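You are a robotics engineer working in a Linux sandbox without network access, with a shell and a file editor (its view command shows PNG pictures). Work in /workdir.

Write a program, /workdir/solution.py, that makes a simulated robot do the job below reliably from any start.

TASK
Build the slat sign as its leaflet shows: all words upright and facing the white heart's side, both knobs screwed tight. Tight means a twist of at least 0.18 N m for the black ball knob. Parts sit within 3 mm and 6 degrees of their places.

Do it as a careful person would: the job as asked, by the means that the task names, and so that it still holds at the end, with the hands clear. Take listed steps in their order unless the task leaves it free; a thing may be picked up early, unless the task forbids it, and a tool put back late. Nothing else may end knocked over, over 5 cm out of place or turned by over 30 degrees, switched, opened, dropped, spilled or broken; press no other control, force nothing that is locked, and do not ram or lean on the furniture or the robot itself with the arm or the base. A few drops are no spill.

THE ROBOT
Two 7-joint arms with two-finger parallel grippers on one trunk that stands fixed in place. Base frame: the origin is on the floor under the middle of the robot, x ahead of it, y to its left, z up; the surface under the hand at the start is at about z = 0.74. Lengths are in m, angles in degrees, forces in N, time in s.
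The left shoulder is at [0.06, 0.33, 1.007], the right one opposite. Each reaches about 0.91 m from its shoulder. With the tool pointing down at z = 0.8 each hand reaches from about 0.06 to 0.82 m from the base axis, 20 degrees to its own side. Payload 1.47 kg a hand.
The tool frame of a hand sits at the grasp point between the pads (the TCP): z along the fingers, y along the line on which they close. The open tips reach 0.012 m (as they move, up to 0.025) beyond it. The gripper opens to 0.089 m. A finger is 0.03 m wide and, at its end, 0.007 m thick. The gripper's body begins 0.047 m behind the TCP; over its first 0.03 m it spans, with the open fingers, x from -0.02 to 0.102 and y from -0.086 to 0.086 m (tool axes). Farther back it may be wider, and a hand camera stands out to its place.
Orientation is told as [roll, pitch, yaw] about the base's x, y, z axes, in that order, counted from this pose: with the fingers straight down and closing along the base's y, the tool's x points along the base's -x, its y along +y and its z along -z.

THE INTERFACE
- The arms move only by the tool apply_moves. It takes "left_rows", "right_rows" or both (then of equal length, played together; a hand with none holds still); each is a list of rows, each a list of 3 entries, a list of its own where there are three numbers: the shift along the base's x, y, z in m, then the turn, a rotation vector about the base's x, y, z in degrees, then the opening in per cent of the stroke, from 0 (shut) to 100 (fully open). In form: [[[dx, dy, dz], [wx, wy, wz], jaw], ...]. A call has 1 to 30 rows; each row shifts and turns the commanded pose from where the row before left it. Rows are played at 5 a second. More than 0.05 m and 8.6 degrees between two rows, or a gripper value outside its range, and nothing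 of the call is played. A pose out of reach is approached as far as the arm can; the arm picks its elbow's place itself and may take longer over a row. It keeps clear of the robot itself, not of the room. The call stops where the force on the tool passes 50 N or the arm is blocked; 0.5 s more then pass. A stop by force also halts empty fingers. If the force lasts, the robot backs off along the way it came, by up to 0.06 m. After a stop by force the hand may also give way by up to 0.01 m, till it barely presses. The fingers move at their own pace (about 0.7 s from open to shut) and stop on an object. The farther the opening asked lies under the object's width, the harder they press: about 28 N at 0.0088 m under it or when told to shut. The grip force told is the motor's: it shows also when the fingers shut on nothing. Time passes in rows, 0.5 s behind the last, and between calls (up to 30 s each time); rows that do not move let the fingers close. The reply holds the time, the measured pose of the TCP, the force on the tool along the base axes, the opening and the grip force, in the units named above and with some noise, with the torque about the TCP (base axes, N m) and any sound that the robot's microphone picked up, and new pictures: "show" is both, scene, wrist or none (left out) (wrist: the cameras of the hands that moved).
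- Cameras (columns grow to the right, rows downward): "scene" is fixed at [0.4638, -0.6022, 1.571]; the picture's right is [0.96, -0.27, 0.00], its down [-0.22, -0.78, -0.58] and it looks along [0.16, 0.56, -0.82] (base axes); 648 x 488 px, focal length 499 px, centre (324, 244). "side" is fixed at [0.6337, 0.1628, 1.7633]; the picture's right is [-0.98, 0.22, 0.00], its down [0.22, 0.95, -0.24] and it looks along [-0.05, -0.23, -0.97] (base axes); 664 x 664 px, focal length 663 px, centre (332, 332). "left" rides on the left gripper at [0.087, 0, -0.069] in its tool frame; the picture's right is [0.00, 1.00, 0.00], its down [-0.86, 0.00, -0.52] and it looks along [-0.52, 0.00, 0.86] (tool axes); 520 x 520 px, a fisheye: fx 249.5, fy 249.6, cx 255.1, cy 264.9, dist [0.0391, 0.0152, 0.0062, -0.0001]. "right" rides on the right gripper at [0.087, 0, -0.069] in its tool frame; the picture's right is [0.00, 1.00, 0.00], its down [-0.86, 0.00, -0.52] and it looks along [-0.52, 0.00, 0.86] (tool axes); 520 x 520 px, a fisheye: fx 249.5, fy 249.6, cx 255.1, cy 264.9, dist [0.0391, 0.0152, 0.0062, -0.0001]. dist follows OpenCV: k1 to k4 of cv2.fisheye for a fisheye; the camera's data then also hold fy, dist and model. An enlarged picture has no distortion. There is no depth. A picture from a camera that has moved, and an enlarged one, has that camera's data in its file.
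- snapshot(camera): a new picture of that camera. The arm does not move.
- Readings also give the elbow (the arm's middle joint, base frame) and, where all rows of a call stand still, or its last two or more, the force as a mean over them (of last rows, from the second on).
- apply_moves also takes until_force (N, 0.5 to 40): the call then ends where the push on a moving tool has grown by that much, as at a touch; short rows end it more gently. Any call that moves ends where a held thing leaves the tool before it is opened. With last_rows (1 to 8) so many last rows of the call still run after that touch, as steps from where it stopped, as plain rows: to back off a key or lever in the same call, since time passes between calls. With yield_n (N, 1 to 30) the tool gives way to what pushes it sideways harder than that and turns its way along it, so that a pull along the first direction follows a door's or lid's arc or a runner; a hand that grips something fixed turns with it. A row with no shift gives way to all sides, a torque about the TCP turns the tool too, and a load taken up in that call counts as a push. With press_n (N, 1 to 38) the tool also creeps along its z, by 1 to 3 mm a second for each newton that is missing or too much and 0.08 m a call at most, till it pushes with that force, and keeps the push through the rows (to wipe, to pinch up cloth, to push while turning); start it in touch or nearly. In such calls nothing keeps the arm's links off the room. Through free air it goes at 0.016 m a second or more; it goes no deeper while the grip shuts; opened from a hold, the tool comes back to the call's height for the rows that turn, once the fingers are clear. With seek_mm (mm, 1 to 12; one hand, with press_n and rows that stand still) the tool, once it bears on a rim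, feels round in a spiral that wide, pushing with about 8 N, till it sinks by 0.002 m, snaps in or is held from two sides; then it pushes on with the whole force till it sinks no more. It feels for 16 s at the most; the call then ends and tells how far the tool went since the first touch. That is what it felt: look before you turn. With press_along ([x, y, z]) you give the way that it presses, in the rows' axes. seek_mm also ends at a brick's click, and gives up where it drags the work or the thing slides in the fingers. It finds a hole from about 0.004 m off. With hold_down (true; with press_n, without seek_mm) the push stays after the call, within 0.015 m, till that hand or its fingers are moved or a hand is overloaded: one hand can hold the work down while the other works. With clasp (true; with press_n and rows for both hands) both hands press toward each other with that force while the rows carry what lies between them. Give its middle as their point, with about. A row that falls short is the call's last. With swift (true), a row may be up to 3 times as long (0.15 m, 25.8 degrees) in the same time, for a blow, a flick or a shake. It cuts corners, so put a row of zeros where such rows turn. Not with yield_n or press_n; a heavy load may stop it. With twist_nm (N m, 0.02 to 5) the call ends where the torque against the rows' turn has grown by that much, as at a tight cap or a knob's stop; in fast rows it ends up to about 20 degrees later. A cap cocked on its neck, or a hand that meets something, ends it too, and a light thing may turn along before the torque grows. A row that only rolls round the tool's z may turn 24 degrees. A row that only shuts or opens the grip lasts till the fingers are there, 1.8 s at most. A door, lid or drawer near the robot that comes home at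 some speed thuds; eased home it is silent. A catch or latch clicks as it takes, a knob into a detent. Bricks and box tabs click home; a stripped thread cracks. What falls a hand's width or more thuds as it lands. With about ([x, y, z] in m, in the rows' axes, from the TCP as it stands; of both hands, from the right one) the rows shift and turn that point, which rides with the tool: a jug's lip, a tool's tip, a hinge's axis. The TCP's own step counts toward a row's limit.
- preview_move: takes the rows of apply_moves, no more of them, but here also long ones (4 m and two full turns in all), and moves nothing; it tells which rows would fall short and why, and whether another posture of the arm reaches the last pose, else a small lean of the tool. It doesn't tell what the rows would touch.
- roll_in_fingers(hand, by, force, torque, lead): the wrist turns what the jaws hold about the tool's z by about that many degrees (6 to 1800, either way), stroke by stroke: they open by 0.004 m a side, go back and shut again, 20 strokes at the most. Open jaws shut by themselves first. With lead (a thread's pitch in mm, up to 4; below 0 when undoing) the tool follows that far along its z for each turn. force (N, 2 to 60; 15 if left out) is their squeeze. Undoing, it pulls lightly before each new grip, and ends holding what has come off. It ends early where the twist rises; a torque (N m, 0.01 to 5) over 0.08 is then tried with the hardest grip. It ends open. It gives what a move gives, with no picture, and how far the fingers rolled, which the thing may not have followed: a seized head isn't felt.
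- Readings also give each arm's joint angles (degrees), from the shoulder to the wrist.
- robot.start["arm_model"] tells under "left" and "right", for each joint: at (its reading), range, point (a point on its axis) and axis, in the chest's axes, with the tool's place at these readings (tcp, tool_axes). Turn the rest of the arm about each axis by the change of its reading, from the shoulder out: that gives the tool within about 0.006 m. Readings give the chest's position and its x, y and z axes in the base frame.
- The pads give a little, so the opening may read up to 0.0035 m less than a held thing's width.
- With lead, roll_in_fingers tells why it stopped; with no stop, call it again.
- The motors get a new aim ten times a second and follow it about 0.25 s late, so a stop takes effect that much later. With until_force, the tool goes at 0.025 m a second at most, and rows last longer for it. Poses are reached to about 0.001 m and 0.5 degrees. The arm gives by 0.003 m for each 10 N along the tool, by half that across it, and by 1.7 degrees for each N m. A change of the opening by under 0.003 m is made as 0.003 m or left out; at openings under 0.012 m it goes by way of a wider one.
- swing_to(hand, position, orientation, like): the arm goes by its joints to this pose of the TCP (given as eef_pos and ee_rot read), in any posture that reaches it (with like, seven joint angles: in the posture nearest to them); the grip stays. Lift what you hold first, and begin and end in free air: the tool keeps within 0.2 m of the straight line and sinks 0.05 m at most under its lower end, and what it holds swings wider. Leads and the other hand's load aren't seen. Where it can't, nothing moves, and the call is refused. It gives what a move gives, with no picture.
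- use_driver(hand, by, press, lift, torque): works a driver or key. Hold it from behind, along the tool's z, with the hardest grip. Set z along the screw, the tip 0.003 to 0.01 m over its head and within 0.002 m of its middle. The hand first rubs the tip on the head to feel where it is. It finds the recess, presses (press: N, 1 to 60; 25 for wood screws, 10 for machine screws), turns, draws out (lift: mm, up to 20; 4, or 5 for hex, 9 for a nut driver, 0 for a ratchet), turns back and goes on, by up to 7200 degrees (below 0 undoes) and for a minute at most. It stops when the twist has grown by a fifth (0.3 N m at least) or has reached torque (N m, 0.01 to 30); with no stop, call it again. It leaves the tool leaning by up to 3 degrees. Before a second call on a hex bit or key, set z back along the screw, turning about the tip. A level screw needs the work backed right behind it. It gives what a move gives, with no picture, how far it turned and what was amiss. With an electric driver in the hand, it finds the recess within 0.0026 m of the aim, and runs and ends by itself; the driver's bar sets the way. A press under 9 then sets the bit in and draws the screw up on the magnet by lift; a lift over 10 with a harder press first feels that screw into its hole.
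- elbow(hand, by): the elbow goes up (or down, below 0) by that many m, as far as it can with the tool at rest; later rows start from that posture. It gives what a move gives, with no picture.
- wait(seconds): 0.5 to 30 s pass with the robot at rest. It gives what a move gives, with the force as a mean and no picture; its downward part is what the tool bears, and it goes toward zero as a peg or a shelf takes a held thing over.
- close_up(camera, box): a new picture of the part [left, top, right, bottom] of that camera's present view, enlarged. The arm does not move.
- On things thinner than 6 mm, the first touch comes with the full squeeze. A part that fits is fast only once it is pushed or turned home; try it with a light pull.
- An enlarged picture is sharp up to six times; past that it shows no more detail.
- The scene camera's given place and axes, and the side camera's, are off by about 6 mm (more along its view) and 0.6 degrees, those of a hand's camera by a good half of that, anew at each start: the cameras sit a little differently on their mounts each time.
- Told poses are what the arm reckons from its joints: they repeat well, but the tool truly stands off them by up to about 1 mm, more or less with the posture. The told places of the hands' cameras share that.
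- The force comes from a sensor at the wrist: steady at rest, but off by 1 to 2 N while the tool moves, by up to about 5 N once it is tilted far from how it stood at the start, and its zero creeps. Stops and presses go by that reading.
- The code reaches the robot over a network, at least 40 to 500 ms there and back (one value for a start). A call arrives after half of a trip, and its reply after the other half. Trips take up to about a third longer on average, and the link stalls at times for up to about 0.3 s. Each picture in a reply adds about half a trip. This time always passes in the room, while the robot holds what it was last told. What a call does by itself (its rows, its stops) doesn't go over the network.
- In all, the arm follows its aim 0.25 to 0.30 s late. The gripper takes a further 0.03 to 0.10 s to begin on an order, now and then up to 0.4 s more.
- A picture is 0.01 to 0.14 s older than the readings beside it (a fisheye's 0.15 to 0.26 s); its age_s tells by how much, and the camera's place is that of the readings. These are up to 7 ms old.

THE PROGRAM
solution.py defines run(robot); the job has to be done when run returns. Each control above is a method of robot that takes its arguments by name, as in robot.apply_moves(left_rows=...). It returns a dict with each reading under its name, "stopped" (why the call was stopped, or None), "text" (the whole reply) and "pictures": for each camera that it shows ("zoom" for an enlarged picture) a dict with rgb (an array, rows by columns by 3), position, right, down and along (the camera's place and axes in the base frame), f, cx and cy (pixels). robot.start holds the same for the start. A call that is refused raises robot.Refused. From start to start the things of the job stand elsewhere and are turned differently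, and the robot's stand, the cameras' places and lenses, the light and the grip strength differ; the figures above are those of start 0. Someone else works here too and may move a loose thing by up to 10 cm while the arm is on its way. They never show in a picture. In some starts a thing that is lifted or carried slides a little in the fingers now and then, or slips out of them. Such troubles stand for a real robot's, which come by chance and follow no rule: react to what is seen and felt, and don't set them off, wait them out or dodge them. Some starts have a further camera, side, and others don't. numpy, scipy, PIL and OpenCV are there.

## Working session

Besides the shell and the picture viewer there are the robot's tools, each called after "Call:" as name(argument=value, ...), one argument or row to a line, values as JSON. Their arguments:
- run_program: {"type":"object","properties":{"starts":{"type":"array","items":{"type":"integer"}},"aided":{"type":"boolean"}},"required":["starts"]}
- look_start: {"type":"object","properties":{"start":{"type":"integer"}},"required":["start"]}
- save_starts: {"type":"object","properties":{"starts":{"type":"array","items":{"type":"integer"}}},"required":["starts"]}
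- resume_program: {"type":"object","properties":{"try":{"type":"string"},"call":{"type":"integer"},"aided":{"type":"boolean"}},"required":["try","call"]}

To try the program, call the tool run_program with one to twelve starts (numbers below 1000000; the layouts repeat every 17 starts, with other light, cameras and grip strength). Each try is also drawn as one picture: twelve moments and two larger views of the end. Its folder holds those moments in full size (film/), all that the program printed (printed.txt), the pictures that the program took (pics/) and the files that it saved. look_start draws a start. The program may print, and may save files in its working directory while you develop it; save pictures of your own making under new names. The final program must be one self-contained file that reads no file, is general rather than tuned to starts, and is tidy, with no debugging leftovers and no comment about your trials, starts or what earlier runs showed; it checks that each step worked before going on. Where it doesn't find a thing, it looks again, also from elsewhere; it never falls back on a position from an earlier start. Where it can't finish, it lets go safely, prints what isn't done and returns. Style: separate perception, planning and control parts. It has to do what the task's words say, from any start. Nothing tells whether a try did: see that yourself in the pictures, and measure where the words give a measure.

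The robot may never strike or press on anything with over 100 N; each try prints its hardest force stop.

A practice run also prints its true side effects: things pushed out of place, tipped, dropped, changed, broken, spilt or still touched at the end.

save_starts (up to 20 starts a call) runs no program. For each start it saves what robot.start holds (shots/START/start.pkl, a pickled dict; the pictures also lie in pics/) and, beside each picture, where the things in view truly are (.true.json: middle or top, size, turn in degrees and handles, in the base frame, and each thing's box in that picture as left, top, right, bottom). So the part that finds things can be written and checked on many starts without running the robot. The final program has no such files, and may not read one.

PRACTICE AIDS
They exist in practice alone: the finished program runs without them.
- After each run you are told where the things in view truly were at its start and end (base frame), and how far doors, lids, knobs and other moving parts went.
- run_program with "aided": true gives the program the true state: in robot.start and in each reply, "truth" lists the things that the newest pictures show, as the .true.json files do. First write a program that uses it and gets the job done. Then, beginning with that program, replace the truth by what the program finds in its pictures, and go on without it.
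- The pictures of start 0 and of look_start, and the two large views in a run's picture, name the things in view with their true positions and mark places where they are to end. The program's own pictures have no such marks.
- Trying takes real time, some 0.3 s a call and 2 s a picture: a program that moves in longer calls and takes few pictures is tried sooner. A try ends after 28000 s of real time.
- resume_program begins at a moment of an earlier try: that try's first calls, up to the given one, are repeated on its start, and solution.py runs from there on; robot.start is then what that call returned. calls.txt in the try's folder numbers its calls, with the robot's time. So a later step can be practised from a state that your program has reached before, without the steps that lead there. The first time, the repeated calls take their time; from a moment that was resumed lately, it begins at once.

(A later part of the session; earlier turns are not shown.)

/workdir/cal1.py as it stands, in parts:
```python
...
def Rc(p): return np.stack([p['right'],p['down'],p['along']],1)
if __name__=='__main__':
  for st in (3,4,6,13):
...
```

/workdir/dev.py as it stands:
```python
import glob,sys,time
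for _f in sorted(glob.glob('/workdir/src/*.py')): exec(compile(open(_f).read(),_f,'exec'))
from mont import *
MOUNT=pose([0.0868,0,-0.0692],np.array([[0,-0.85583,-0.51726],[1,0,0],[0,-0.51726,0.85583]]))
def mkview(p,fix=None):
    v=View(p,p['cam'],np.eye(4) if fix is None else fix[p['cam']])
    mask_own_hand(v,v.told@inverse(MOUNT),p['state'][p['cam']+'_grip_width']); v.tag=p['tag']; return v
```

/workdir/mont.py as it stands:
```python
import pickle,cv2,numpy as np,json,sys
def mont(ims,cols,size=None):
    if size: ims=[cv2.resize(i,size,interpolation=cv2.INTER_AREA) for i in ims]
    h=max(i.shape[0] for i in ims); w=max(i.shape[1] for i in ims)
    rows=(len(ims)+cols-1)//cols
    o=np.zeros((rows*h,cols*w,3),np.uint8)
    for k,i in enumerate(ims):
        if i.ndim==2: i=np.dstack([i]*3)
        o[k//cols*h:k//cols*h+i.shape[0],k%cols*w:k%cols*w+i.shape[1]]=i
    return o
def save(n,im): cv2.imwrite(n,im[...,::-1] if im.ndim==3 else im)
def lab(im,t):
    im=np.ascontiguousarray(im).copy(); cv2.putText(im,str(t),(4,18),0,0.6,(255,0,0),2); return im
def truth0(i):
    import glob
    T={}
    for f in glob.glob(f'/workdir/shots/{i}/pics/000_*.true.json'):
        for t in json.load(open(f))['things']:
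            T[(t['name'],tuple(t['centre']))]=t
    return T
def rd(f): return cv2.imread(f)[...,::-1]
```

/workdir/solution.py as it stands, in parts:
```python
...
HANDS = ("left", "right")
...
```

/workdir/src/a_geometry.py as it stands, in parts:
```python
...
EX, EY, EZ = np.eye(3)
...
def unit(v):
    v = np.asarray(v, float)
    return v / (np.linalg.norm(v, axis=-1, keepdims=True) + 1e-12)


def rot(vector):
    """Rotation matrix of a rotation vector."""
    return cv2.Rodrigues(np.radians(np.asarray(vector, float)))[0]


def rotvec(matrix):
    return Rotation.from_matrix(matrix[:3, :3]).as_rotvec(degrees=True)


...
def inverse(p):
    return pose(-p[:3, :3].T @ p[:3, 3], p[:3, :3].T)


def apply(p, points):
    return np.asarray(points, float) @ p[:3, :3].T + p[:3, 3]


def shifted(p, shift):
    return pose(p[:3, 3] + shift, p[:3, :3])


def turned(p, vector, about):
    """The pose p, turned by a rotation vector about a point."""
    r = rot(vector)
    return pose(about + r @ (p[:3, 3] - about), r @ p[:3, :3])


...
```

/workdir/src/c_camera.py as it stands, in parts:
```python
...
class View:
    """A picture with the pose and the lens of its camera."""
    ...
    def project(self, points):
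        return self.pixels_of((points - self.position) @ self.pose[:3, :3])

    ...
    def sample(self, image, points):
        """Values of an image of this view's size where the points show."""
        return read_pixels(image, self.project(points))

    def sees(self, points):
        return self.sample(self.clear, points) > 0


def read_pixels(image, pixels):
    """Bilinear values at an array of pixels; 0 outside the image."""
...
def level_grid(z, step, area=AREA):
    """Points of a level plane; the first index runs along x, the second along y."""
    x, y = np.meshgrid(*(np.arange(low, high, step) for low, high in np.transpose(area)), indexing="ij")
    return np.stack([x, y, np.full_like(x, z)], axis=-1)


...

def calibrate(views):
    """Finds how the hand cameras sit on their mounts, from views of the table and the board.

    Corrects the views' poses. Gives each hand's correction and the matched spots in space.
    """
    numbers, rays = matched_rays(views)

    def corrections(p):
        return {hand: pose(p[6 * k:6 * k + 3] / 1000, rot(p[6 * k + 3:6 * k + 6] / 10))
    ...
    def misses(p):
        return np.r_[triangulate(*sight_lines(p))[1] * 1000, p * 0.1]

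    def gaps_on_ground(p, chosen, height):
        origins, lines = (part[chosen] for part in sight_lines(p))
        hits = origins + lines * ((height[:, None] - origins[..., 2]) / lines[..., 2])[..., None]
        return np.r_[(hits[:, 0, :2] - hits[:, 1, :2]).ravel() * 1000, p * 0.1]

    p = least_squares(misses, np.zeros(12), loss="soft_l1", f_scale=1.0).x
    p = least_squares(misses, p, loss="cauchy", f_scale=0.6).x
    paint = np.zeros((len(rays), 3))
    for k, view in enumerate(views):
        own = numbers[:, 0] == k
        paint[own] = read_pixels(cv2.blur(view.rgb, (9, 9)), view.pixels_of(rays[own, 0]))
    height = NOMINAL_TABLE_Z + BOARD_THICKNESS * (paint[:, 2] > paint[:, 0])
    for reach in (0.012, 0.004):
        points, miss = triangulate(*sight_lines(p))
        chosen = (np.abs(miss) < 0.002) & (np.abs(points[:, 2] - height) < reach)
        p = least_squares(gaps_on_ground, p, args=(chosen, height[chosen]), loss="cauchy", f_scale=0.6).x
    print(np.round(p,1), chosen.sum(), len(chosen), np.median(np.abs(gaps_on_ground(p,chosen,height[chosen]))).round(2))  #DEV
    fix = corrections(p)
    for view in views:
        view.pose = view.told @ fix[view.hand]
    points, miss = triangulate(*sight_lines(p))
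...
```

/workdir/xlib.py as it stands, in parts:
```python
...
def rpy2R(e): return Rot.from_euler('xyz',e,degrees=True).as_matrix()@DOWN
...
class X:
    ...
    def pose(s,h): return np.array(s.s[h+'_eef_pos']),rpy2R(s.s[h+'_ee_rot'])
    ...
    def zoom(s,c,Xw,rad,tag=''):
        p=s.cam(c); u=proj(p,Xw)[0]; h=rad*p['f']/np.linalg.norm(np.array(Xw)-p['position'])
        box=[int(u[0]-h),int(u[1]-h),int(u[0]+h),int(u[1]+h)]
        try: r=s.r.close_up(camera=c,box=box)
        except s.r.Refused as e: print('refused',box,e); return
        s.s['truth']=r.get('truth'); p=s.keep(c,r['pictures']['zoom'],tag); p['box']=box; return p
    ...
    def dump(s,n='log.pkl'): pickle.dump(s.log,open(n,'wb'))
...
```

```bash
cd /workdir; tail -n +11 runs/008_start40/out.txt | cut -c1-230 | head -14; grep -h -e REF -e noview runs/008*/out.txt | cut -c1-250 | head; tail -qn1 runs/008*/out.txt | tr '\n' ' '
```

```text
left 5.6 98.0 None [-35. -36.  -0. 130.  -0.  86. -35.] [ 1.7 -0.  -1.2  0.  -0.7  0.1  0.9] [-0.6 -0.1 -0.2] [-0.3 -0.3 -0.2] [-0.3 -0.3 -0.2] 
right 3.0 53.0 None [  46.   -1.   -0.  106.   -0.   75. -120.] [ 2.5 -0.  -2.6 -0.  -0.1  0.2  0.1] [ 0.3 -1.1  0.1] [ 0.2 -1.   0.1] [ 0.2 -1.   0.1] 
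right 4.9 112.0 None [38. 34. -0. 58. -0. 88. -7.] [-0.3  0.2  0.6 -0.4 -0.3  0.4 -0. ] [-0.5  0.1  0.4] [-0.5 -0.   0.4] [-0.5 -0.   0.4] 
right 2.7 42.0 None [ -3.  25.  -0.  71.  -0.  83. -12.] [ 0.1  0.1 -0.3 -0.2  0.2  0.2  0. ] [-0.1 -0.7  0.7] [-0.   0.4 -0.2] [-0.   0.4 -0.2] 
right 3.8 110.0 None [-13.   6.  -0.  98.  -0.  76.  98.] [ 5.6 -0.1 -6.   0.3  0.7 -0.2 -0.4] [-0.4 -0.5 -0.1] [-0.2 -0.3 -0.2] [-0.2 -0.3 -0.2] 
right 3.3 34.0 None [ -2.  30.  -0.  64.  -0.  86. 101.] [ 0.9 -0.1 -1.5  0.   0.9  0.2 -0.4] [-1.  -0.5  0.5] [-1.  -0.4  0.4] [-1.  -0.4  0.4] 
right 7.0 226.0 None [  12.   22.   -0.   76.   -0.   82. -125.] [-1.2  0.1  1.6  0.1 -0.6 -0.1  0.5] [ 0.4  0.2 -0.5] [ 0.5  0.1 -0.3] [ 0.5  0.2 -0.3] 
right 3.3 71.0 None [  39.  -49.   -0.  144.   -0.   85. -129.] [ 1.1 -0.4 -0.7  0.3 -0.5 -0.1  0.7] [-0.6 -0.4 -0.5] [-0.3 -0.2 -0.3] [-0.3 -0.2 -0.3] 
right 4.0 110.0 None [ 30. -12.  -0. 118.  -0.  74. -18.] [-1.6  0.2  1.6 -0.2  0.3  0.1 -0.3] [0.3 0.3 0.3] [-0.2  0.2  0.2] [-0.2  0.2  0.1] 
right 2.9 49.0 None [ 19.  27.  -0.  68.  -0.  84. -36.] [ 1.7  0.2 -2.4 -0.2  0.9  0.1 -0.3] [ 0.5  0.2 -0.5] [ 0.   0.4 -0.3] [ 0.1  0.4 -0.3] 
right 4.2 122.0 None [  16.  -10.   -0.  115.   -0.   74. -159.] [-4.1 -0.2  3.7  0.2  0.8 -0.2 -0.5] [-0.2  0.2 -0.2] [0.1 0.2 0.1] [0.1 0.2 0.1] 
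right 4.2 124.0 None [-35. -36.  -0. 130.  -0.  86. -35.] [-1.   0.1  0.7 -0.1  0.4  0.1 -0.4] [0.2 0.1 0.7] [ 0.2 -0.2  0.2] [ 0.2 -0.2  0.2] 
left 3.3 109.0 None [12. 27.  0. 69. -0. 84. 74.] [-0.6  0.   0.9  0.2 -0.5 -0.2  0.4] [ 0.5 -0.2 -0.4] [0.5 0.2 0. ] [0.5 0.2 0. ] 
left 6.1 226.0 None [  27.    2.    0.  102.   -0.   76. -151.] [-6.5 -0.1  6.7  0.3 -0.3 -0.2  0.4] [-0.1  0.2 -0.2] [ 0.1  0.3 -0.1] [ 0.1  0.3 -0.1] 
210.2784423828125 191.30781435966492 227.58811163902283 224.7953884601593 200.54153299331665 201.50841164588928 197.21987771987915 197.4564745426178 227.87169766426086 189.06150722503662 200.4980239868164 185.87461614608765 
```

```bash
cd /workdir
cat > t3.py <<'E'
from dev import *
ims=[]
for d in sorted(glob.glob('runs/008*')):
    L=pickle.load(open(d+'/log.pkl','rb')); st=int(d.split('start')[1]); T=truth0(st%17)
    for k in ('green','white','black s','brown'):
        P=[p for p in L if k in p['tag'][0]]
        if st in (37,39,42,45,47): ims+=[lab(p['rgb'],st) for p in P[:2]]
    b=[t for t in T.values() if 'board' in t['name']][0]['centre']
    for h in HANDS:
        V=[mkview(p) for p in L if p['tag']=='survey' and p['cam']==h]
        g=level_grid(0.745,0.01); onb=(abs(g[...,0]-b[0])<0.15)&(abs(g[...,1]-b[1])<0.32); ont=(abs(g[...,0]-b[0])<0.17)&(abs(g[...,1]-b[1])>0.36)&(abs(g[...,1]-b[1])<0.46)
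        o=[]
        for m in (onb,ont):
            c=np.array([np.median(v.sample(v.rgb,g[m])[v.sees(g[m])],0) for v in V if v.sees(g[m]).sum()>50]); l=np.log(c[:,[0,2]]/c[:,1:2])
            o.append(f'{np.median(c,0).round()} G {c[:,1].min():.0f}-{c[:,1].max():.0f} {l.mean(0).round(2)} {l.std(0).round(2)}')
        print(st,h[0],*o)
save('v/a.png',mont(ims,8,(240,240)))
E
python3 t3.py
```

```text
37 l [113. 126. 147.] G 115-137 [-0.11  0.16] [0.03 0.  ] [220. 198. 162.] G 157-224 [ 0.11 -0.2 ] [0.01 0.01]
37 r [144. 150. 176.] G 141-174 [-0.06  0.16] [0.03 0.  ] [236. 204. 164.] G 192-254 [ 0.13 -0.21] [0.04 0.01]
38 l [132. 146. 180.] G 131-163 [-0.12  0.2 ] [0.03 0.01] [252. 244. 216.] G 216-254 [ 0.03 -0.12] [0.03 0.03]
38 r [107. 128. 165.] G 116-136 [-0.18  0.25] [0.01 0.  ] [192. 190. 170.] G 170-215 [ 0.02 -0.1 ] [0.01 0.01]
39 l [112. 119. 138.] G 106-125 [-0.08  0.15] [0.02 0.  ] [226. 200. 163.] G 184-211 [ 0.12 -0.21] [0. 0.]
39 r [112. 124. 144.] G 114-131 [-0.11  0.15] [0.01 0.01] [201. 180. 144.] G 156-203 [ 0.1  -0.21] [0.01 0.02]
40 l [136. 150. 178.] G 140-161 [-0.08  0.16] [0.02 0.01] [254. 250. 211.] G 204-255 [ 0.03 -0.16] [0.04 0.03]
40 r [115. 133. 162.] G 121-145 [-0.14  0.2 ] [0.01 0.  ] [207. 192. 162.] G 176-232 [ 0.07 -0.16] [0.01 0.01]
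41 l [112. 123. 144.] G 114-134 [-0.1   0.16] [0.02 0.  ] [223. 198. 161.] G 152-225 [ 0.11 -0.2 ] [0.02 0.03]
41 r [108. 126. 158.] G 112-135 [-0.16  0.22] [0.01 0.  ] [176. 164. 140.] G 152-186 [ 0.07 -0.16] [0.   0.01]
42 l [102. 115. 141.] G 107-128 [-0.13  0.21] [0.02 0.  ] [200. 184. 158.] G 170-218 [ 0.08 -0.1 ] [0.05 0.09]
42 r [104. 110. 131.] G 105-124 [-0.06  0.17] [0.01 0.01] [192. 166. 136.] G 138-188 [ 0.15 -0.21] [0.01 0.01]
43 l [120. 136. 161.] G 130-154 [-0.12  0.18] [0.02 0.01] [239. 224. 188.] G 186-243 [ 0.07 -0.17] [0.02 0.01]
43 r [123. 139. 165.] G 118-146 [-0.12  0.17] [0.02 0.01] [209. 190. 158.] G 176-233 [ 0.09 -0.19] [0.01 0.03]
45 l [ 90. 104. 128.] G 91-116 [-0.13  0.2 ] [0.01 0.01] [194. 176. 146.] G 141-191 [ 0.09 -0.17] [0.02 0.01]
45 r [ 92. 106. 132.] G 94-122 [-0.13  0.22] [0.02 0.01] [166. 150. 131.] G 146-160 [ 0.09 -0.15] [0.   0.02]
47 l [136. 159. 189.] G 132-180 [-0.17  0.17] [0.01 0.01] [247. 247. 214.] G 211-254 [ 0.01 -0.12] [0.01 0.03]
47 r [130. 144. 169.] G 132-156 [-0.11  0.16] [0.01 0.01] [218. 196. 164.] G 179-228 [ 0.09 -0.19] [0.02 0.03]
48 l [122. 134. 158.] G 117-138 [-0.1   0.16] [0.02 0.01] [239. 216. 179.] G 178-237 [ 0.09 -0.19] [0.01 0.01]
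48 r [110. 122. 148.] G 116-129 [-0.11  0.19] [0.03 0.02] [192. 174. 147.] G 165-213 [ 0.1  -0.17] [0.01 0.01]
49 l [124. 144. 170.] G 125-154 [-0.15  0.16] [0.01 0.01] [243. 228. 190.] G 207-240 [ 0.07 -0.19] [0.01 0.01]
49 r [111. 132. 160.] G 121-149 [-0.18  0.19] [0.01 0.  ] [198. 185. 156.] G 167-232 [ 0.07 -0.18] [0.01 0.01]
50 l [ 92. 112. 138.] G 104-122 [-0.2   0.21] [0.02 0.  ] [192. 190. 165.] G 181-198 [ 0.03 -0.1 ] [0.05 0.09]
50 r [104. 115. 138.] G 108-120 [-0.11  0.17] [0.01 0.01] [192. 174. 143.] G 156-198 [ 0.1 -0.2] [0.   0.01]
```

View /workdir/v/a.png

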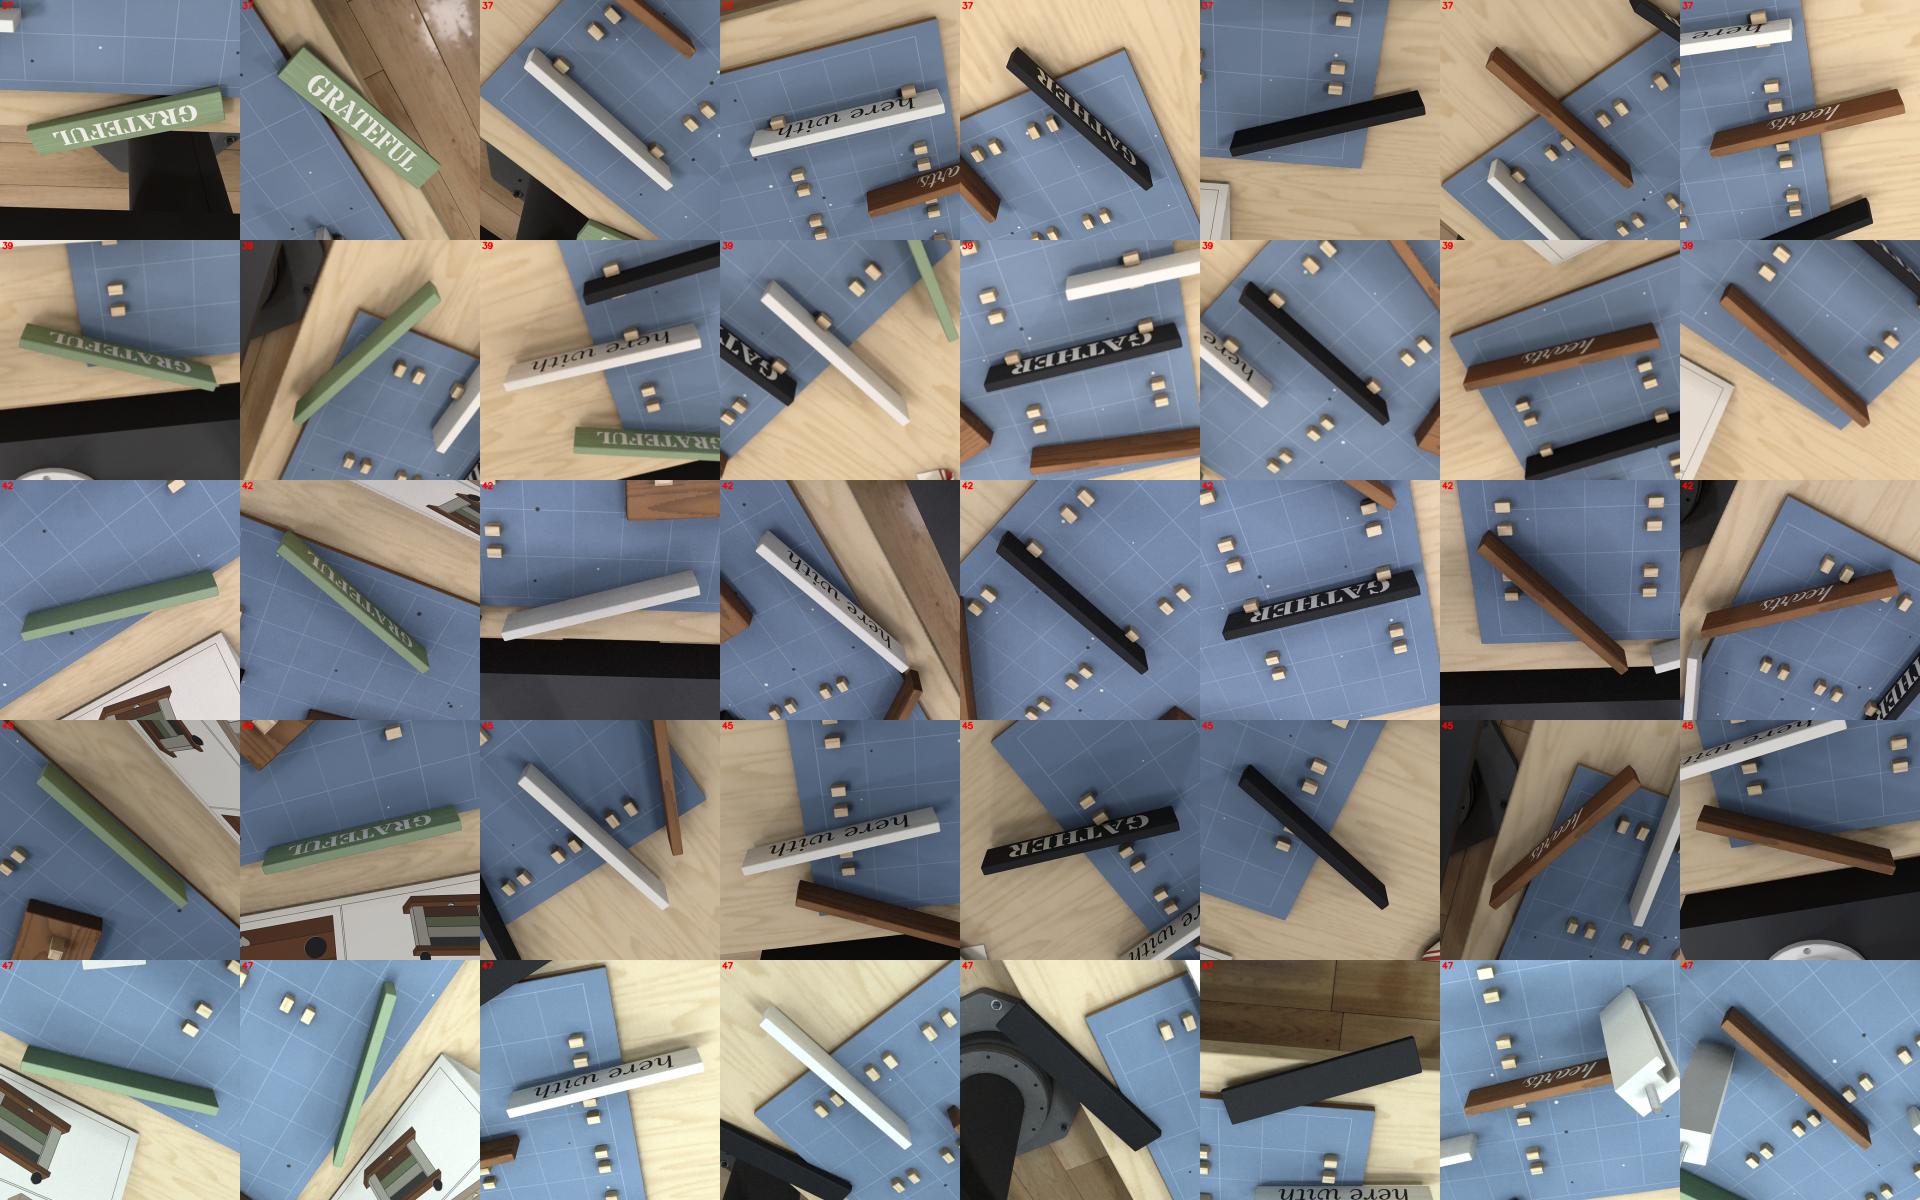

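```bash
cd /workdir && cat > src/b_shapes.py <<'E'
# ======================================================================================
# Shapes of the parts and of the hand
# ======================================================================================

BOARD_THICKNESS = 0.009
TENON_X = 0.095  # from the foot's middle; the studs and the rail's holes are as far apart
FOOT_HEIGHT = 0.024
TENON_HEIGHT = 0.02
POST_HEIGHT = 0.13
STUD_HEIGHT = 0.024
SLAT_HEIGHT = 0.032
RAIL_HEIGHT = 0.014
KNOB_WAIST = 0.015  # the height of a knob's middle over its base
KNOB_PROFILE = ((0.0105, -0.015), (0.014, -0.006), (0.014, 0.005), (0.006, 0.0135), (0.0001, 0.015))
FINGER_AND_PALM_BOXES = 7


@dataclass(eq=False)
class Shape:
    """A part in its own frame.

    Each row of edges is a spot on an edge: its place, the normals of the two faces that
    meet there, the radius by which it is rounded, whether it shows as a crease when both
    faces are seen, and whether it is on the part's outside.
    """
    kind: str
    boxes: list
    edges: np.ndarray

    @property
    def middle(self):
        return np.mean(self.boxes[0], axis=0)

    @property
    def size(self):
        return np.ptp(self.boxes[0], axis=0)

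    @property
    def corners(self):
        return np.array([c for box in self.boxes for c in itertools.product(*np.transpose(box))])


def edge_spots(start, end, normal_a, normal_b, radius=0.0, crease=True, outer=True):
    count = int(np.clip(np.linalg.norm(np.subtract(end, start)) / 0.00237, 3, 24))
    share = 0.06 + 0.88 * (np.arange(count)[:, None] + 0.5) / count
    rest = np.r_[unit(normal_a), unit(normal_b), radius, crease, outer]
    return np.c_[(1 - share) * start + share * end, np.tile(rest, (count, 1))]


def prism_edges(outline, bottom, top, radius=0.0, outer=True):
    """Edges of an upright prism with a counter-clockwise outline."""
    points = np.c_[outline, np.zeros(len(outline))]
    normals = unit(np.cross(np.roll(points, -1, axis=0) - points, EZ))
    rows = []
    for k, (a, b) in enumerate(zip(points, np.roll(points, -1, axis=0))):
        rows.append(edge_spots(a + EZ * top, b + EZ * top, normals[k], EZ, radius, outer=outer))
        rows.append(edge_spots(a + EZ * bottom, b + EZ * bottom, normals[k], -EZ, radius, outer=outer))
        if np.cross(normals[k - 1], normals[k])[2] > 0:
            rows.append(edge_spots(a + EZ * bottom, a + EZ * top, normals[k - 1], normals[k], radius, outer=outer))
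    return np.concatenate(rows)


def box_edges(box, radius=0.0, outer=True):
    (x0, y0, z0), (x1, y1, z1) = np.add(box, [[radius], [-radius]])
    return prism_edges([(x0, y0), (x1, y0), (x1, y1), (x0, y1)], z0, z1, radius, outer)


def hole_edges(middle, radius, facing):
    spokes = [rot(EZ * angle) @ EX for angle in range(0, 360, 15)]
    return np.array([np.r_[middle + spoke * radius, facing, -spoke, 0, True, False] for spoke in spokes])


def lathe_edges(profile, outer=True):
    """Edges of a convex turned body with a flat base; they show only as its outline."""
    points = np.array([(r, 0, z) for r, z in profile])
    normals = [-EZ] + [unit(np.cross(EY, b - a)) for a, b in zip(points, points[1:])] + [EZ]
    rims = np.array([np.r_[p, a, b, 0, False, outer] for p, a, b in zip(points, normals, normals[1:]) if p[0] > 0.001])
    flanks = np.concatenate([edge_spots(a, b, rot(EZ * -5) @ n, rot(EZ * 5) @ n, 0, False, outer)
                             for a, b, n in zip(points, points[1:], normals[1:])])
    rows = np.r_[rims, flanks]
    return np.concatenate([np.c_[(rows[:, :9].reshape(-1, 3) @ rot(EZ * angle).T).reshape(-1, 9), rows[:, 9:]]
                           for angle in range(0, 360, 10)])


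def centred_box(size, middle=(0, 0, 0)):
    return np.array([np.subtract(middle, np.divide(size, 2)), np.add(middle, np.divide(size, 2))])


def box_surface(low, high, step):
    """Points that cover the faces of a box."""
    ticks = [np.linspace(a, b, int(np.ceil((b - a) / step)) + 1) for a, b in zip(low, high)]
    points = np.stack(np.meshgrid(*ticks, indexing="ij"), axis=-1).reshape(-1, 3)
    return points[np.any(np.isclose(points, low) | np.isclose(points, high), axis=1)]


def tip_reach(width):
    """How far the fingertips reach beyond the TCP at an opening."""
    return float(np.interp(width, [0.0, 0.028, 0.053, 0.07, 0.089], [0.0248, 0.0238, 0.0207, 0.0173, 0.012]))


def hand_boxes(width):
    half, tip = width / 2, tip_reach(width)
    knuckle = np.interp(width, [0.0, 0.028, 0.089], [0.055, 0.068, 0.087])
    boxes = []
    for s in (-1, 1):
        boxes += [((-0.015, s * half, tip - 0.04), (0.015, s * (half + 0.013), tip)),
                  ((-0.015, s * half, tip - 0.06), (0.015, s * (half + 0.028), tip - 0.036)),
                  ((-0.013, s * 0.012, -0.09), (0.013, s * knuckle, tip - 0.05))]
    boxes += [((-0.033, -0.054, -0.12), (0.033, 0.054, -0.047))]
    return [(np.minimum(a, b), np.maximum(a, b)) for a, b in boxes]


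E
cat > src/d_fit.py <<'E'
# ======================================================================================
# Perception: fitting a shape's edges to pictures
# ======================================================================================

ANY_MOVE = (0, 1, 2, 3, 4, 5)  # shifts along x, y, z, then turns about them
LEVEL_MOVE = (0, 1, 2, 5)
SLIDE = (0, 1, 5)


def hidden(points, eye, solids):
    """Whether one of the solids, each a pose and a box, lies between the points and the eye."""
    result = np.zeros(len(points), bool)
    for place, (low, high) in solids:
        back = inverse(place)
        start = apply(back, points)
        way = apply(back, eye) - start + 1e-12
        a, b = (low - start) / way, (high - start) / way
        enter, leave = np.minimum(a, b).max(axis=1), np.maximum(a, b).min(axis=1)
        result |= (enter < leave) & (leave > 0) & (enter < 1)
    return result


def visible_edges(shape, place, view, solids):
    """Edge spots that a view shows: places, directions along and across, and which are outline."""
    edges, r = shape.edges, place[:3, :3]
    points, a, b = apply(place, edges[:, :3]), edges[:, 3:6] @ r.T, edges[:, 6:9] @ r.T
    sight = unit(view.position - points)
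    facing_a, facing_b = np.sum(a * sight, axis=1), np.sum(b * sight, axis=1)
    outline = facing_a * facing_b < 0
    keep = outline | ((np.minimum(facing_a, facing_b) > 0.08) & (edges[:, 10] > 0))
    edges, points, a, b, sight, outline = (x[keep] for x in (edges, points, a, b, sight, outline))
    along, out = unit(np.cross(a, b)), unit(a + b)
    across = unit(np.cross(along, sight))
    across *= np.where(np.sum(across * out, axis=1) < 0, -1, 1)[:, None]
    points = points + edges[:, 9:10] * np.where(outline[:, None], across, out)
    own = [] if shape.kind == "knob" else [(place, box) for box in shape.boxes]
    keep = view.sees(points) & ~hidden(points + out * (0.0004 + 0.5 * edges[:, 9:10]), view.position, own + list(solids))
    soft = (edges[:, 9] > 0) & ~outline
    return points[keep], along[keep], across[keep], (outline & (edges[:, 11] > 0))[keep], soft[keep]


def edge_offsets(view, colour, spots, reach):
    """Looks across each edge spot for the picture's edge. Gives its offset and its strength."""
    points, along, across, outline, _ = spots
    pixel = np.linalg.norm(points - view.position, axis=1).mean() / view.focal[0]
    reach = max(reach, 2 * pixel)
    step = max(reach / 14, 0.6 * pixel)
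    ticks = np.arange(-int(reach / step) - 4, int(reach / step) + 5) * step
    probes = (points[:, None, None] + across[:, None, None] * ticks[:, None, None]
              + along[:, None, None] * np.arange(-2, 3)[:, None] * max(pixel, 0.0003))
    pixels = view.project(probes)
    profile = np.sqrt(read_pixels(view.rgb, pixels).mean(axis=2) + 8) * 20
    strength = np.linalg.norm(ndimage.gaussian_filter1d(profile, 1.2, axis=1, order=1, mode="nearest"), axis=2)
    appeal = np.minimum(strength, 12 + 0.2 * strength) * np.exp(-0.7 * (ticks / reach) ** 2)
    if colour:
        inside = read_pixels(view.colours[colour], pixels).mean(axis=2) / 255
        fall = -ndimage.gaussian_filter1d(inside, 2.0, axis=1, order=1, mode="nearest") * 5
        appeal[outline] *= np.clip(fall[outline] + 0.25, 0.03, 1)
    appeal[:, 1:-1] *= (strength[:, 1:-1] >= strength[:, :-2]) & (strength[:, 1:-1] >= strength[:, 2:])
    appeal *= ndimage.minimum_filter1d(read_pixels(view.clear, pixels).min(axis=2), 7, axis=1)
    best = appeal[:, 3:-3].argmax(axis=1) + 3
    rows = np.arange(len(points))
    before, peak, after = (strength[rows, best + k] for k in (-1, 0, 1))
    offset = ticks[best] + step * np.clip(0.5 * (after - before) / (2 * peak - before - after + 1e-6), -0.5, 0.5)
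    return offset, peak * (appeal[rows, best] > 0), pixel


def fit_edges(shape, colour, place, views, moves=ANY_MOVE, reach=0.006, solids=(), axes=np.eye(3), finest=0.0008):
    """Moves a shape until its edges lie on those in the views.

    The allowed moves are told in the given axes. Gives the pose and the share of the shape's
    outline that the pictures bear out.
    """
    support = 0.0
    reaches = [reach] + list(np.geomspace(reach, finest, 2 + int(2 * np.log2(reach / finest)))) + [finest]
    for reach in reaches:
        middle = apply(place, shape.middle)
        slopes, offsets, trust, scales, outlines = [], [], [], [], []
        for view in views:
            spots = visible_edges(shape, place, view, solids)
            points, _, across, outline, soft = spots
            if len(points) < 5:
                continue
            offset, strength, pixel = edge_offsets(view, colour, spots, reach)
            slopes.append(np.c_[across @ axes, np.cross(points - middle, across) @ axes][:, moves])
            offsets.append(offset)
            trust.append(np.clip((strength - 1.2) / 4, 0, 1) * np.where(soft, 0.2, 1))
            scales.append(np.full(len(points), max(reach / 3, 0.6 * pixel)))
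            outlines.append(outline)
        if not slopes:
            return place, 0.0
        slopes, offsets, trust, scales, outlines = map(np.concatenate, (slopes, offsets, trust, scales, outlines))
        stiffness = np.diag(np.r_[[1.0] * 3, [shape.size.max() ** 2 / 16] * 3][list(moves)]) / reach ** 2
        change = np.zeros(len(moves))
        for widen in (3, 2, 1, 1, 1):
            weights = trust / (scales ** 2 + (offsets - slopes @ change) ** 2 / widen ** 2)
            change = np.linalg.solve((slopes.T * weights) @ slopes + stiffness, (slopes.T * weights) @ offsets)
        full = np.zeros(6)
        full[list(moves)] = change
        place = shifted(turned(place, axes @ np.degrees(full[3:]), middle), axes @ full[:3])
        borne_out = (np.abs(offsets - slopes @ change) < 2 * scales) & (trust > 0.15)
        support = borne_out[outlines].sum() / (outlines.sum() + 3)
    return place, support


E
python3 - <<'E'
s=open('/workdir/src/c_camera.py').read()
s=s.replace("def calibrate(views):","def calibrate(views, start=None):").replace('''    p = least_squares(misses, np.zeros(12), loss="soft_l1", f_scale=1.0).x
    p = least_squares(misses, p, loss="cauchy", f_scale=0.6).x
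''','''    p = start
''').replace("for reach in (0.012, 0.004):","for reach in (0.012, 0.006, 0.004):")
open('/workdir/src/c_camera.py','w').write(s)
E
cat > t4.py <<'E'
from dev import *
def fingers(w,q=(0,0.0145,0.0115,0.015,0.007)):
    d,a,tp,b,t=q; rows=[]
    for s in (-1,1):
        y=s*(w/2+d)
        rows+=[edge_spots([-a,y,-0.022],[-a,y,0.008],-EX,-s*EY),edge_spots([-0.011,y,tp],[0.011,y,tp],EZ,-s*EY),edge_spots([b,y+s*t,-0.006],[b,y+s*t,0.009],EX,s*EY)]
    return Shape('knob',[centred_box((0.03,w,0.04))],np.concatenate(rows))
def vec(c): return np.r_[c[:3,3]*1000,rotvec(c)*10]
def draw(v,shape,place,solids=(),sc=1):
    im=cv2.resize((255*(v.rgb/255)**0.7).astype(np.uint8),None,fx=sc,fy=sc); sp=visible_edges(shape,place,v,solids)
    for u,o in zip(v.project(sp[0]),sp[3]): cv2.circle(im,tuple(np.round(((u+.5)*sc-.5)*8).astype(int)),10,(255,0,0) if o else (0,255,0),-1,cv2.LINE_AA,3)
    return im
if __name__=='__main__':
  out={};ims=[]
  for d in sorted(glob.glob('runs/008*')):
    L=pickle.load(open(d+'/log.pkl','rb')); fix={}
    for h in HANDS:
        P=[p for p in L if p['tag']=='finger' and p['cam']==h]; V=[View(p,h) for p in P]
        for v in V:
            v.pose=MOUNT; g=cv2.blur(v.rgb.max(2),(3,3)); v.colours={'black':np.clip((100-g.astype(float))*8,0,255).astype(np.uint8)}
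        S=fingers(P[0]['state'][h+'_grip_width'])
        F,s=fit_edges(S,'black',np.eye(4),V,(0,1,2),0.008)
        fix[h]=inverse(MOUNT)@inverse(F)@MOUNT
        print(h,vec(fix[h]).round(1),round(s,2),P[0]['state'][h+'_grip_width'],end=' ')
        ims+=[draw(v,S,F) for v in V[:2]]
    print()
    V=[mkview(p,fix) for p in L if p['tag']=='survey']
    out[d]=calibrate(V,np.r_[vec(fix['left']),vec(fix['right'])])
  pickle.dump(out,open('cal.pkl','wb'))
  save('v/a.png',mont(ims[:4],4,(400,400)))
E
python3 t4.py
```

```text
left [-2.7  0.1 -6.8  0.   0.   0. ] 0.96 0.0889 right [-0.8  1.6  2.   0.   0.   0. ] 0.97 0.0889 
[-2.1  0.2 -7.7  1.5 -1.3 -1.7 -0.2  1.1  1.8  0.2 -1.5  1.1] 2079 7971 0.43
left [ 2.2 -0.2 -0.9  0.   0.   0. ] 0.97 0.0888 right [-1.8 -1.6  7.8  0.   0.   0. ] 0.97 0.0888 
[ 3.  -0.1 -2.1 -0.7 -2.5  1.1 -1.2 -0.6  6.8 -0.  -2.2  1.4] 654 5301 0.65
left [ 1.9  3.7 -2.1  0.   0.   0. ] 0.97 0.0889 right [-3.  -2.1 -3.8  0.   0.   0. ] 0.97 0.0889 
[ 2.1  3.5 -3.3 -2.6  0.1 -0.3 -3.7 -1.9 -4.9  3.5  2.5 -1.1] 1042 6335 0.55
left [0.2 1.4 5.3 0.  0.  0. ] 0.97 0.0888 right [ 3.9 -1.1  3.   0.   0.   0. ] 0.97 0.0888 
[ 0.9  0.5  4.3 -3.2 -1.  -4.1  4.7 -1.2  2.1  1.9 -1.9 -4.1] 1880 7745 0.42
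left [1.9 1.3 3.  0.  0.  0. ] 0.87 0.0888 right [-4.3 -0.2  4.1  0.   0.   0. ] 0.97 0.0888 
[ 1.9  0.6  1.9  0.2  3.   3.8 -3.6 -0.7  3.7 -1.  -1.5  1. ] 1236 6782 0.54
left [ 2.6 -3.  -0.3  0.   0.   0. ] 0.96 0.0887 right [-1.  -3.2 -3.5  0.   0.   0. ] 0.97 0.0887 
[ 3.6 -3.9 -1.1 -1.8 -1.4  2.1 -0.3 -3.7 -3.1 -0.8 -3.   1.6] 571 5311 0.5
left [ 2.1 -1.4  6.1  0.   0.   0. ] 0.96 0.0888 right [0.6 4.4 3.1 0.  0.  0. ] 0.97 0.0888 
[ 2.5 -1.3  4.7  1.7 -0.8 -2.5  1.6  7.4  2.6 -0.7 -2.1  1.7] 2250 8546 0.45
left [1.  1.  0.6 0.  0.  0. ] 0.97 0.0888 right [-0.1  4.7  5.6  0.   0.   0. ] 0.95 0.0888 
[ 1.   1.2 -0.9 -0.5  1.7  0.   0.5  3.9  5.4 -3.7 -0.4 -1. ] 2211 7646 0.41
left [-0.5  0.1 -1.4  0.   0.   0. ] 0.96 0.089 right [ 5.2 -3.4  0.2  0.   0.   0. ] 0.97 0.089 
[ 0.1  0.4 -1.9  0.2 -0.6  0.1  5.9 -3.1 -0.4  0.7 -1.6 -1.7] 1203 6471 0.52
left [ 1.4 -1.9 -2.9  0.   0.   0. ] 0.97 0.0887 right [0.5 1.  2.4 0.  0.  0. ] 0.97 0.0887 
[ 1.5 -1.7 -4.5  2.2  0.3  0.9  1.2  0.8  1.6 -0.  -1.   1. ] 1535 7122 0.57
left [ 2.7 -2.4  0.3  0.   0.   0. ] 0.97 0.0888 right [-1.3 -2.2 -1.1  0.   0.   0. ] 0.97 0.0888 
[ 2.8 -2.2 -1.2  2.6  2.1  2.8 -0.9 -2.2 -1.9  0.6  0.5  1.6] 2399 7612 0.4
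left [-0.9  3.  -1.9  0.   0.   0. ] 0.95 0.0888 right [ 1.1 -0.4 -1.3  0.   0.   0. ] 0.95 0.0888 
[-1.1  2.5 -1.7  2.3 -1.  -3.8  1.5 -0.  -1.4  1.9 -0.8 -0.7] 1194 7010 0.5
```

View /workdir/v/a.png

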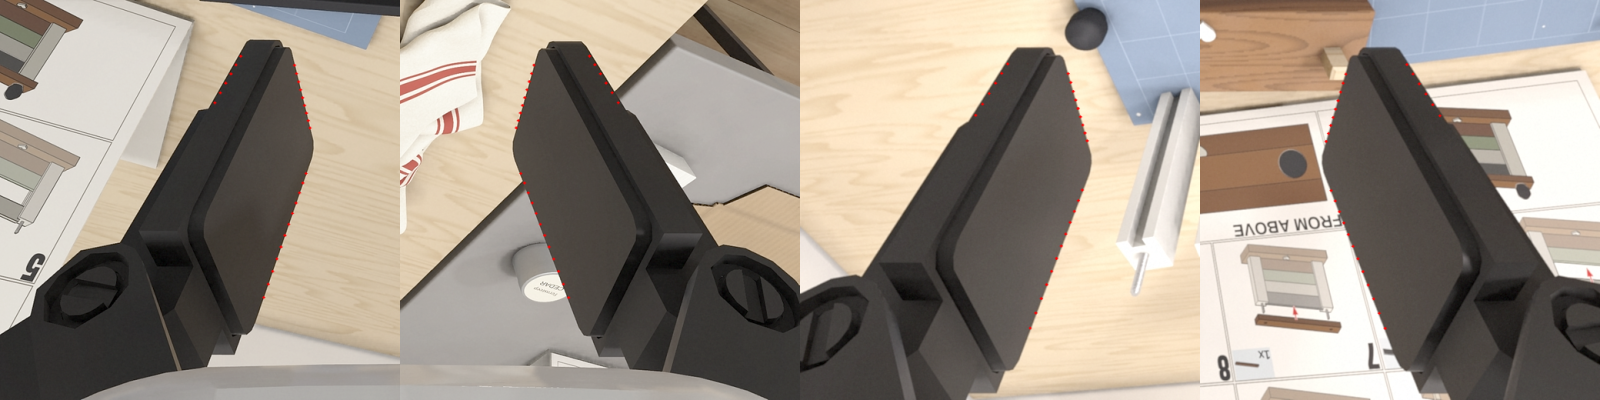

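```bash
cd /workdir && cat > t5.py <<'E'
from t4 import *
C=pickle.load(open('cal.pkl','rb')); D=[];E=[]
for d in sorted(glob.glob('runs/008*')):
    L=pickle.load(open(d+'/log.pkl','rb'))
    for h in HANDS:
        P=[p for p in L if p['tag']=='finger' and p['cam']==h]; V=[View(p,h) for p in P]
        for v in V:
            v.pose=MOUNT@C[d][0][h]; g=cv2.blur(v.rgb.max(2),(3,3)); v.colours={'black':np.clip((100-g.astype(float))*8,0,255).astype(np.uint8)}
        S=fingers(P[0]['state'][h+'_grip_width'])
        F,s=fit_edges(S,'black',np.eye(4),V,(0,1,2),0.004,finest=0.0003); D.append(vec(F)[:3])
        r=[]
        for sub in (V[:2],V[2:]):
            G=F
            for i in range(4): G,s=fit_edges(S,'black',G,sub,ANY_MOVE,0.0006,finest=0.0003)
            r.append(vec(G))
        E.append(np.r_[r[0],r[0]-r[1]])
np.set_printoptions(suppress=True,linewidth=200)
print(np.round(D,1).T); print(np.mean(D,0).round(2),np.std(D,0).round(2)); print(np.mean(E,0).round(2),np.std(E,0).round(2))
E
python3 t5.py
```

```text
[[ 0.2  0.2  0.1 -0.7  0.3  0.6  0.3  0.2  0.7  0.2  0.5 -0.2  0.3 -2.7  0.2  0.  -0.3 -0.4  0.7  0.3  0.4  0.   0.  -0.4]
 [ 0.4  0.2  0.1 -0.   0.3 -0.   0.8  0.7  0.3  0.4  0.6 -0.1  0.4  0.5  0.4  0.6  0.5  0.5  0.1  0.4  0.3  0.4 -0.2  0.3]
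 [-0.5  0.1 -1.2 -1.4 -1.3 -0.5 -0.9 -0.5 -0.5 -0.3 -0.4  0.4 -1.  -2.1 -1.5 -0.3 -0.6 -0.6 -1.1 -0.5 -0.9 -0.6  0.8  0. ]]
[ 0.03  0.33 -0.65] [0.65 0.24 0.62]
[ 0.22  0.36 -0.65  0.6   7.43  0.6   0.01  0.03 -0.01  0.46  0.4   0.64] [0.59 0.28 0.61 2.17 6.2  2.82 0.17 0.15 0.04 2.69 5.69 3.65]
```

```bash
cd /workdir && cat > t6.py <<'E'
from dev import *
import xlib
np.set_printoptions(suppress=True,linewidth=200)
for h in HANDS:
    D=[]
    for i in range(34):
        s=pickle.load(open(f'shots/{i}/start.pkl','rb')); v=View(s['pictures'][h],h)
        T=pose(s[h+'_eef_pos'],xlib.rpy2R(s[h+'_ee_rot'])); m=inverse(T)@v.told
        D.append(np.r_[m[:3,3]*1000,rotvec(m@inverse(MOUNT))])
    print(np.mean(D,0).round(3),np.std(D,0).round(3))
    D=[]
    for d in sorted(glob.glob('runs/008*')):
        L=pickle.load(open(d+'/log.pkl','rb')); E=[]
        for p in L:
            if p['cam']==h:
                s=p['state']; v=View(p,h); T=pose(s[h+'_eef_pos'],xlib.rpy2R(s[h+'_ee_rot'])); m=inverse(T)@v.told
                E.append(np.r_[m[:3,3]*1000,rotvec(m@inverse(MOUNT))])
        D.append(np.r_[np.mean(E,0),np.std(E,0)])
    print(np.mean(D,0).round(3),np.std(D,0).round(3))
E
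python3 t6.py
```

```text
[ 86.639  -0.203 -68.976   0.01   -0.002  -0.005] [0.489 0.419 0.632 0.046 0.054 0.05 ]
[ 86.624   0.008 -69.207   0.001   0.016  -0.026   0.466   0.487   0.156   0.047   0.046   0.035] [0.103 0.055 0.056 0.01  0.01  0.047 0.058 0.117 0.02  0.022 0.017 0.02 ]
[ 86.473   0.133 -69.762   0.006   0.008  -0.003] [0.591 0.549 0.248 0.051 0.049 0.047]
[ 86.85    0.024 -69.6     0.004   0.008  -0.022   0.523   0.527   0.164   0.05    0.052   0.032] [0.748 0.105 0.392 0.009 0.016 0.048 0.103 0.11  0.028 0.022 0.017 0.008]
```

```bash
cd /workdir && cat > t6.py <<'E'
from dev import *
import xlib
np.set_printoptions(suppress=True,linewidth=200)
for d in sorted(glob.glob('runs/008*'))[:3]:
    L=pickle.load(open(d+'/log.pkl','rb'))
    for h in HANDS:
        E=[]
        for p in L:
            if p['cam']==h and p['tag']!='finger':
                s=p['state']; v=View(p,h); T=pose(s[h+'_eef_pos'],xlib.rpy2R(s[h+'_ee_rot'])); m=T@MOUNT
                E.append(np.r_[T[:3,3].round(2),s[h+'_ee_rot'][2],(v.told[:3,3]-m[:3,3])*1000,rotvec(v.told@inverse(m))])
        E=np.array(E)
        if d.endswith('37'): print(E[:12].round(2))
        print(d,h,E[:,4:].mean(0).round(2),E[:,4:].std(0).round(2))
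E
python3 t6.py
```

```text
[[   0.42    0.38    1.04   25.     -0.1    -0.33    0.1    -0.      0.02    0.08]
 [   0.42    0.38    1.04  110.1    -0.3    -0.36    0.15   -0.     -0.03    0.04]
 [   0.42    0.38    1.04 -164.9    -0.39   -0.36   -0.05    0.04    0.05    0.02]
 [   0.42    0.38    1.04  -80.3    -0.27   -0.54    0.3     0.06    0.02    0.06]
 [   0.6     0.36    1.05 -179.8    -0.71   -0.42   -0.2     0.02   -0.02    0.05]
 [   0.58    0.1     1.05  179.8    -0.54   -0.32    0.      0.05    0.07    0.06]
 [   0.4     0.1     1.04  -94.7    -0.33   -0.75    0.5     0.06   -0.03   -0.01]
 [   0.4     0.1     1.04 -179.9    -0.82   -0.67    0.25   -0.01    0.02    0.  ]
 [   0.4     0.1     1.04   95.     -0.48   -0.21   -0.05   -0.03    0.04   -0.02]
 [   0.4     0.1     1.04    9.8    -0.13   -0.42    0.15   -0.01    0.06    0.02]
 [   0.56    0.44    1.04 -128.     -0.41   -0.52    0.05    0.05    0.05    0.01]
 [   0.39    0.37    1.04   -8.3    -0.31   -0.53   -0.1    -0.01   -0.01    0.09]]
runs/008_start37 left [-0.4  -0.41  0.08  0.01  0.02  0.04] [0.2  0.17 0.17 0.03 0.03 0.03]
[[   0.4    -0.1     1.04  -10.      0.86   -0.03    0.45    0.02    0.06    0.06]
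 [   0.4    -0.1     1.04  -95.      0.75   -0.03    0.6     0.01    0.07    0.06]
 [   0.4    -0.1     1.04  179.7     0.46   -0.05    0.25   -0.01   -0.      0.03]
 [   0.4    -0.1     1.04   95.2     0.68   -0.09    0.6     0.04    0.05    0.07]
 [   0.58   -0.1     1.05  179.9     0.64   -0.31    0.76    0.08    0.07    0.04]
 [   0.6    -0.36    1.05 -179.8     0.38   -0.18    0.65    0.01   -0.03    0.07]
 [   0.42   -0.38    1.04   80.1     0.64    0.05    0.45   -0.05   -0.01    0.03]
 [   0.42   -0.38    1.04  164.9     0.51   -0.42    0.55   -0.03   -0.01   -0.02]
 [   0.42   -0.38    1.04 -110.2     0.44   -0.1     0.6     0.02    0.03    0.06]
 [   0.42   -0.38    1.04  -24.6     0.57   -0.14    0.3     0.04   -0.01    0.04]
 [   0.53   -0.07    1.04    5.8     0.64   -0.01    0.5    -0.02    0.05    0.02]
 [   0.69   -0.14    1.04  126.      0.65    0.07    0.45   -0.03    0.05    0.07]]
runs/008_start37 right [ 0.59 -0.13  0.54  0.01  0.03  0.03] [0.14 0.17 0.16 0.03 0.03 0.03]
runs/008_start38 left [-0.38  0.44  0.    0.01 -0.02  0.13] [0.19 0.17 0.19 0.03 0.03 0.03]
runs/008_start38 right [-0.17 -0.58  0.42  0.02 -0.04  0.13] [0.18 0.15 0.18 0.04 0.03 0.03]
runs/008_start39 left [ 0.26  0.82 -0.02  0.04 -0.03  0.  ] [0.14 0.12 0.16 0.03 0.03 0.03]
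runs/008_start39 right [-0.98 -0.13  0.7   0.04 -0.04  0.01] [0.2  0.16 0.13 0.03 0.03 0.03]
```

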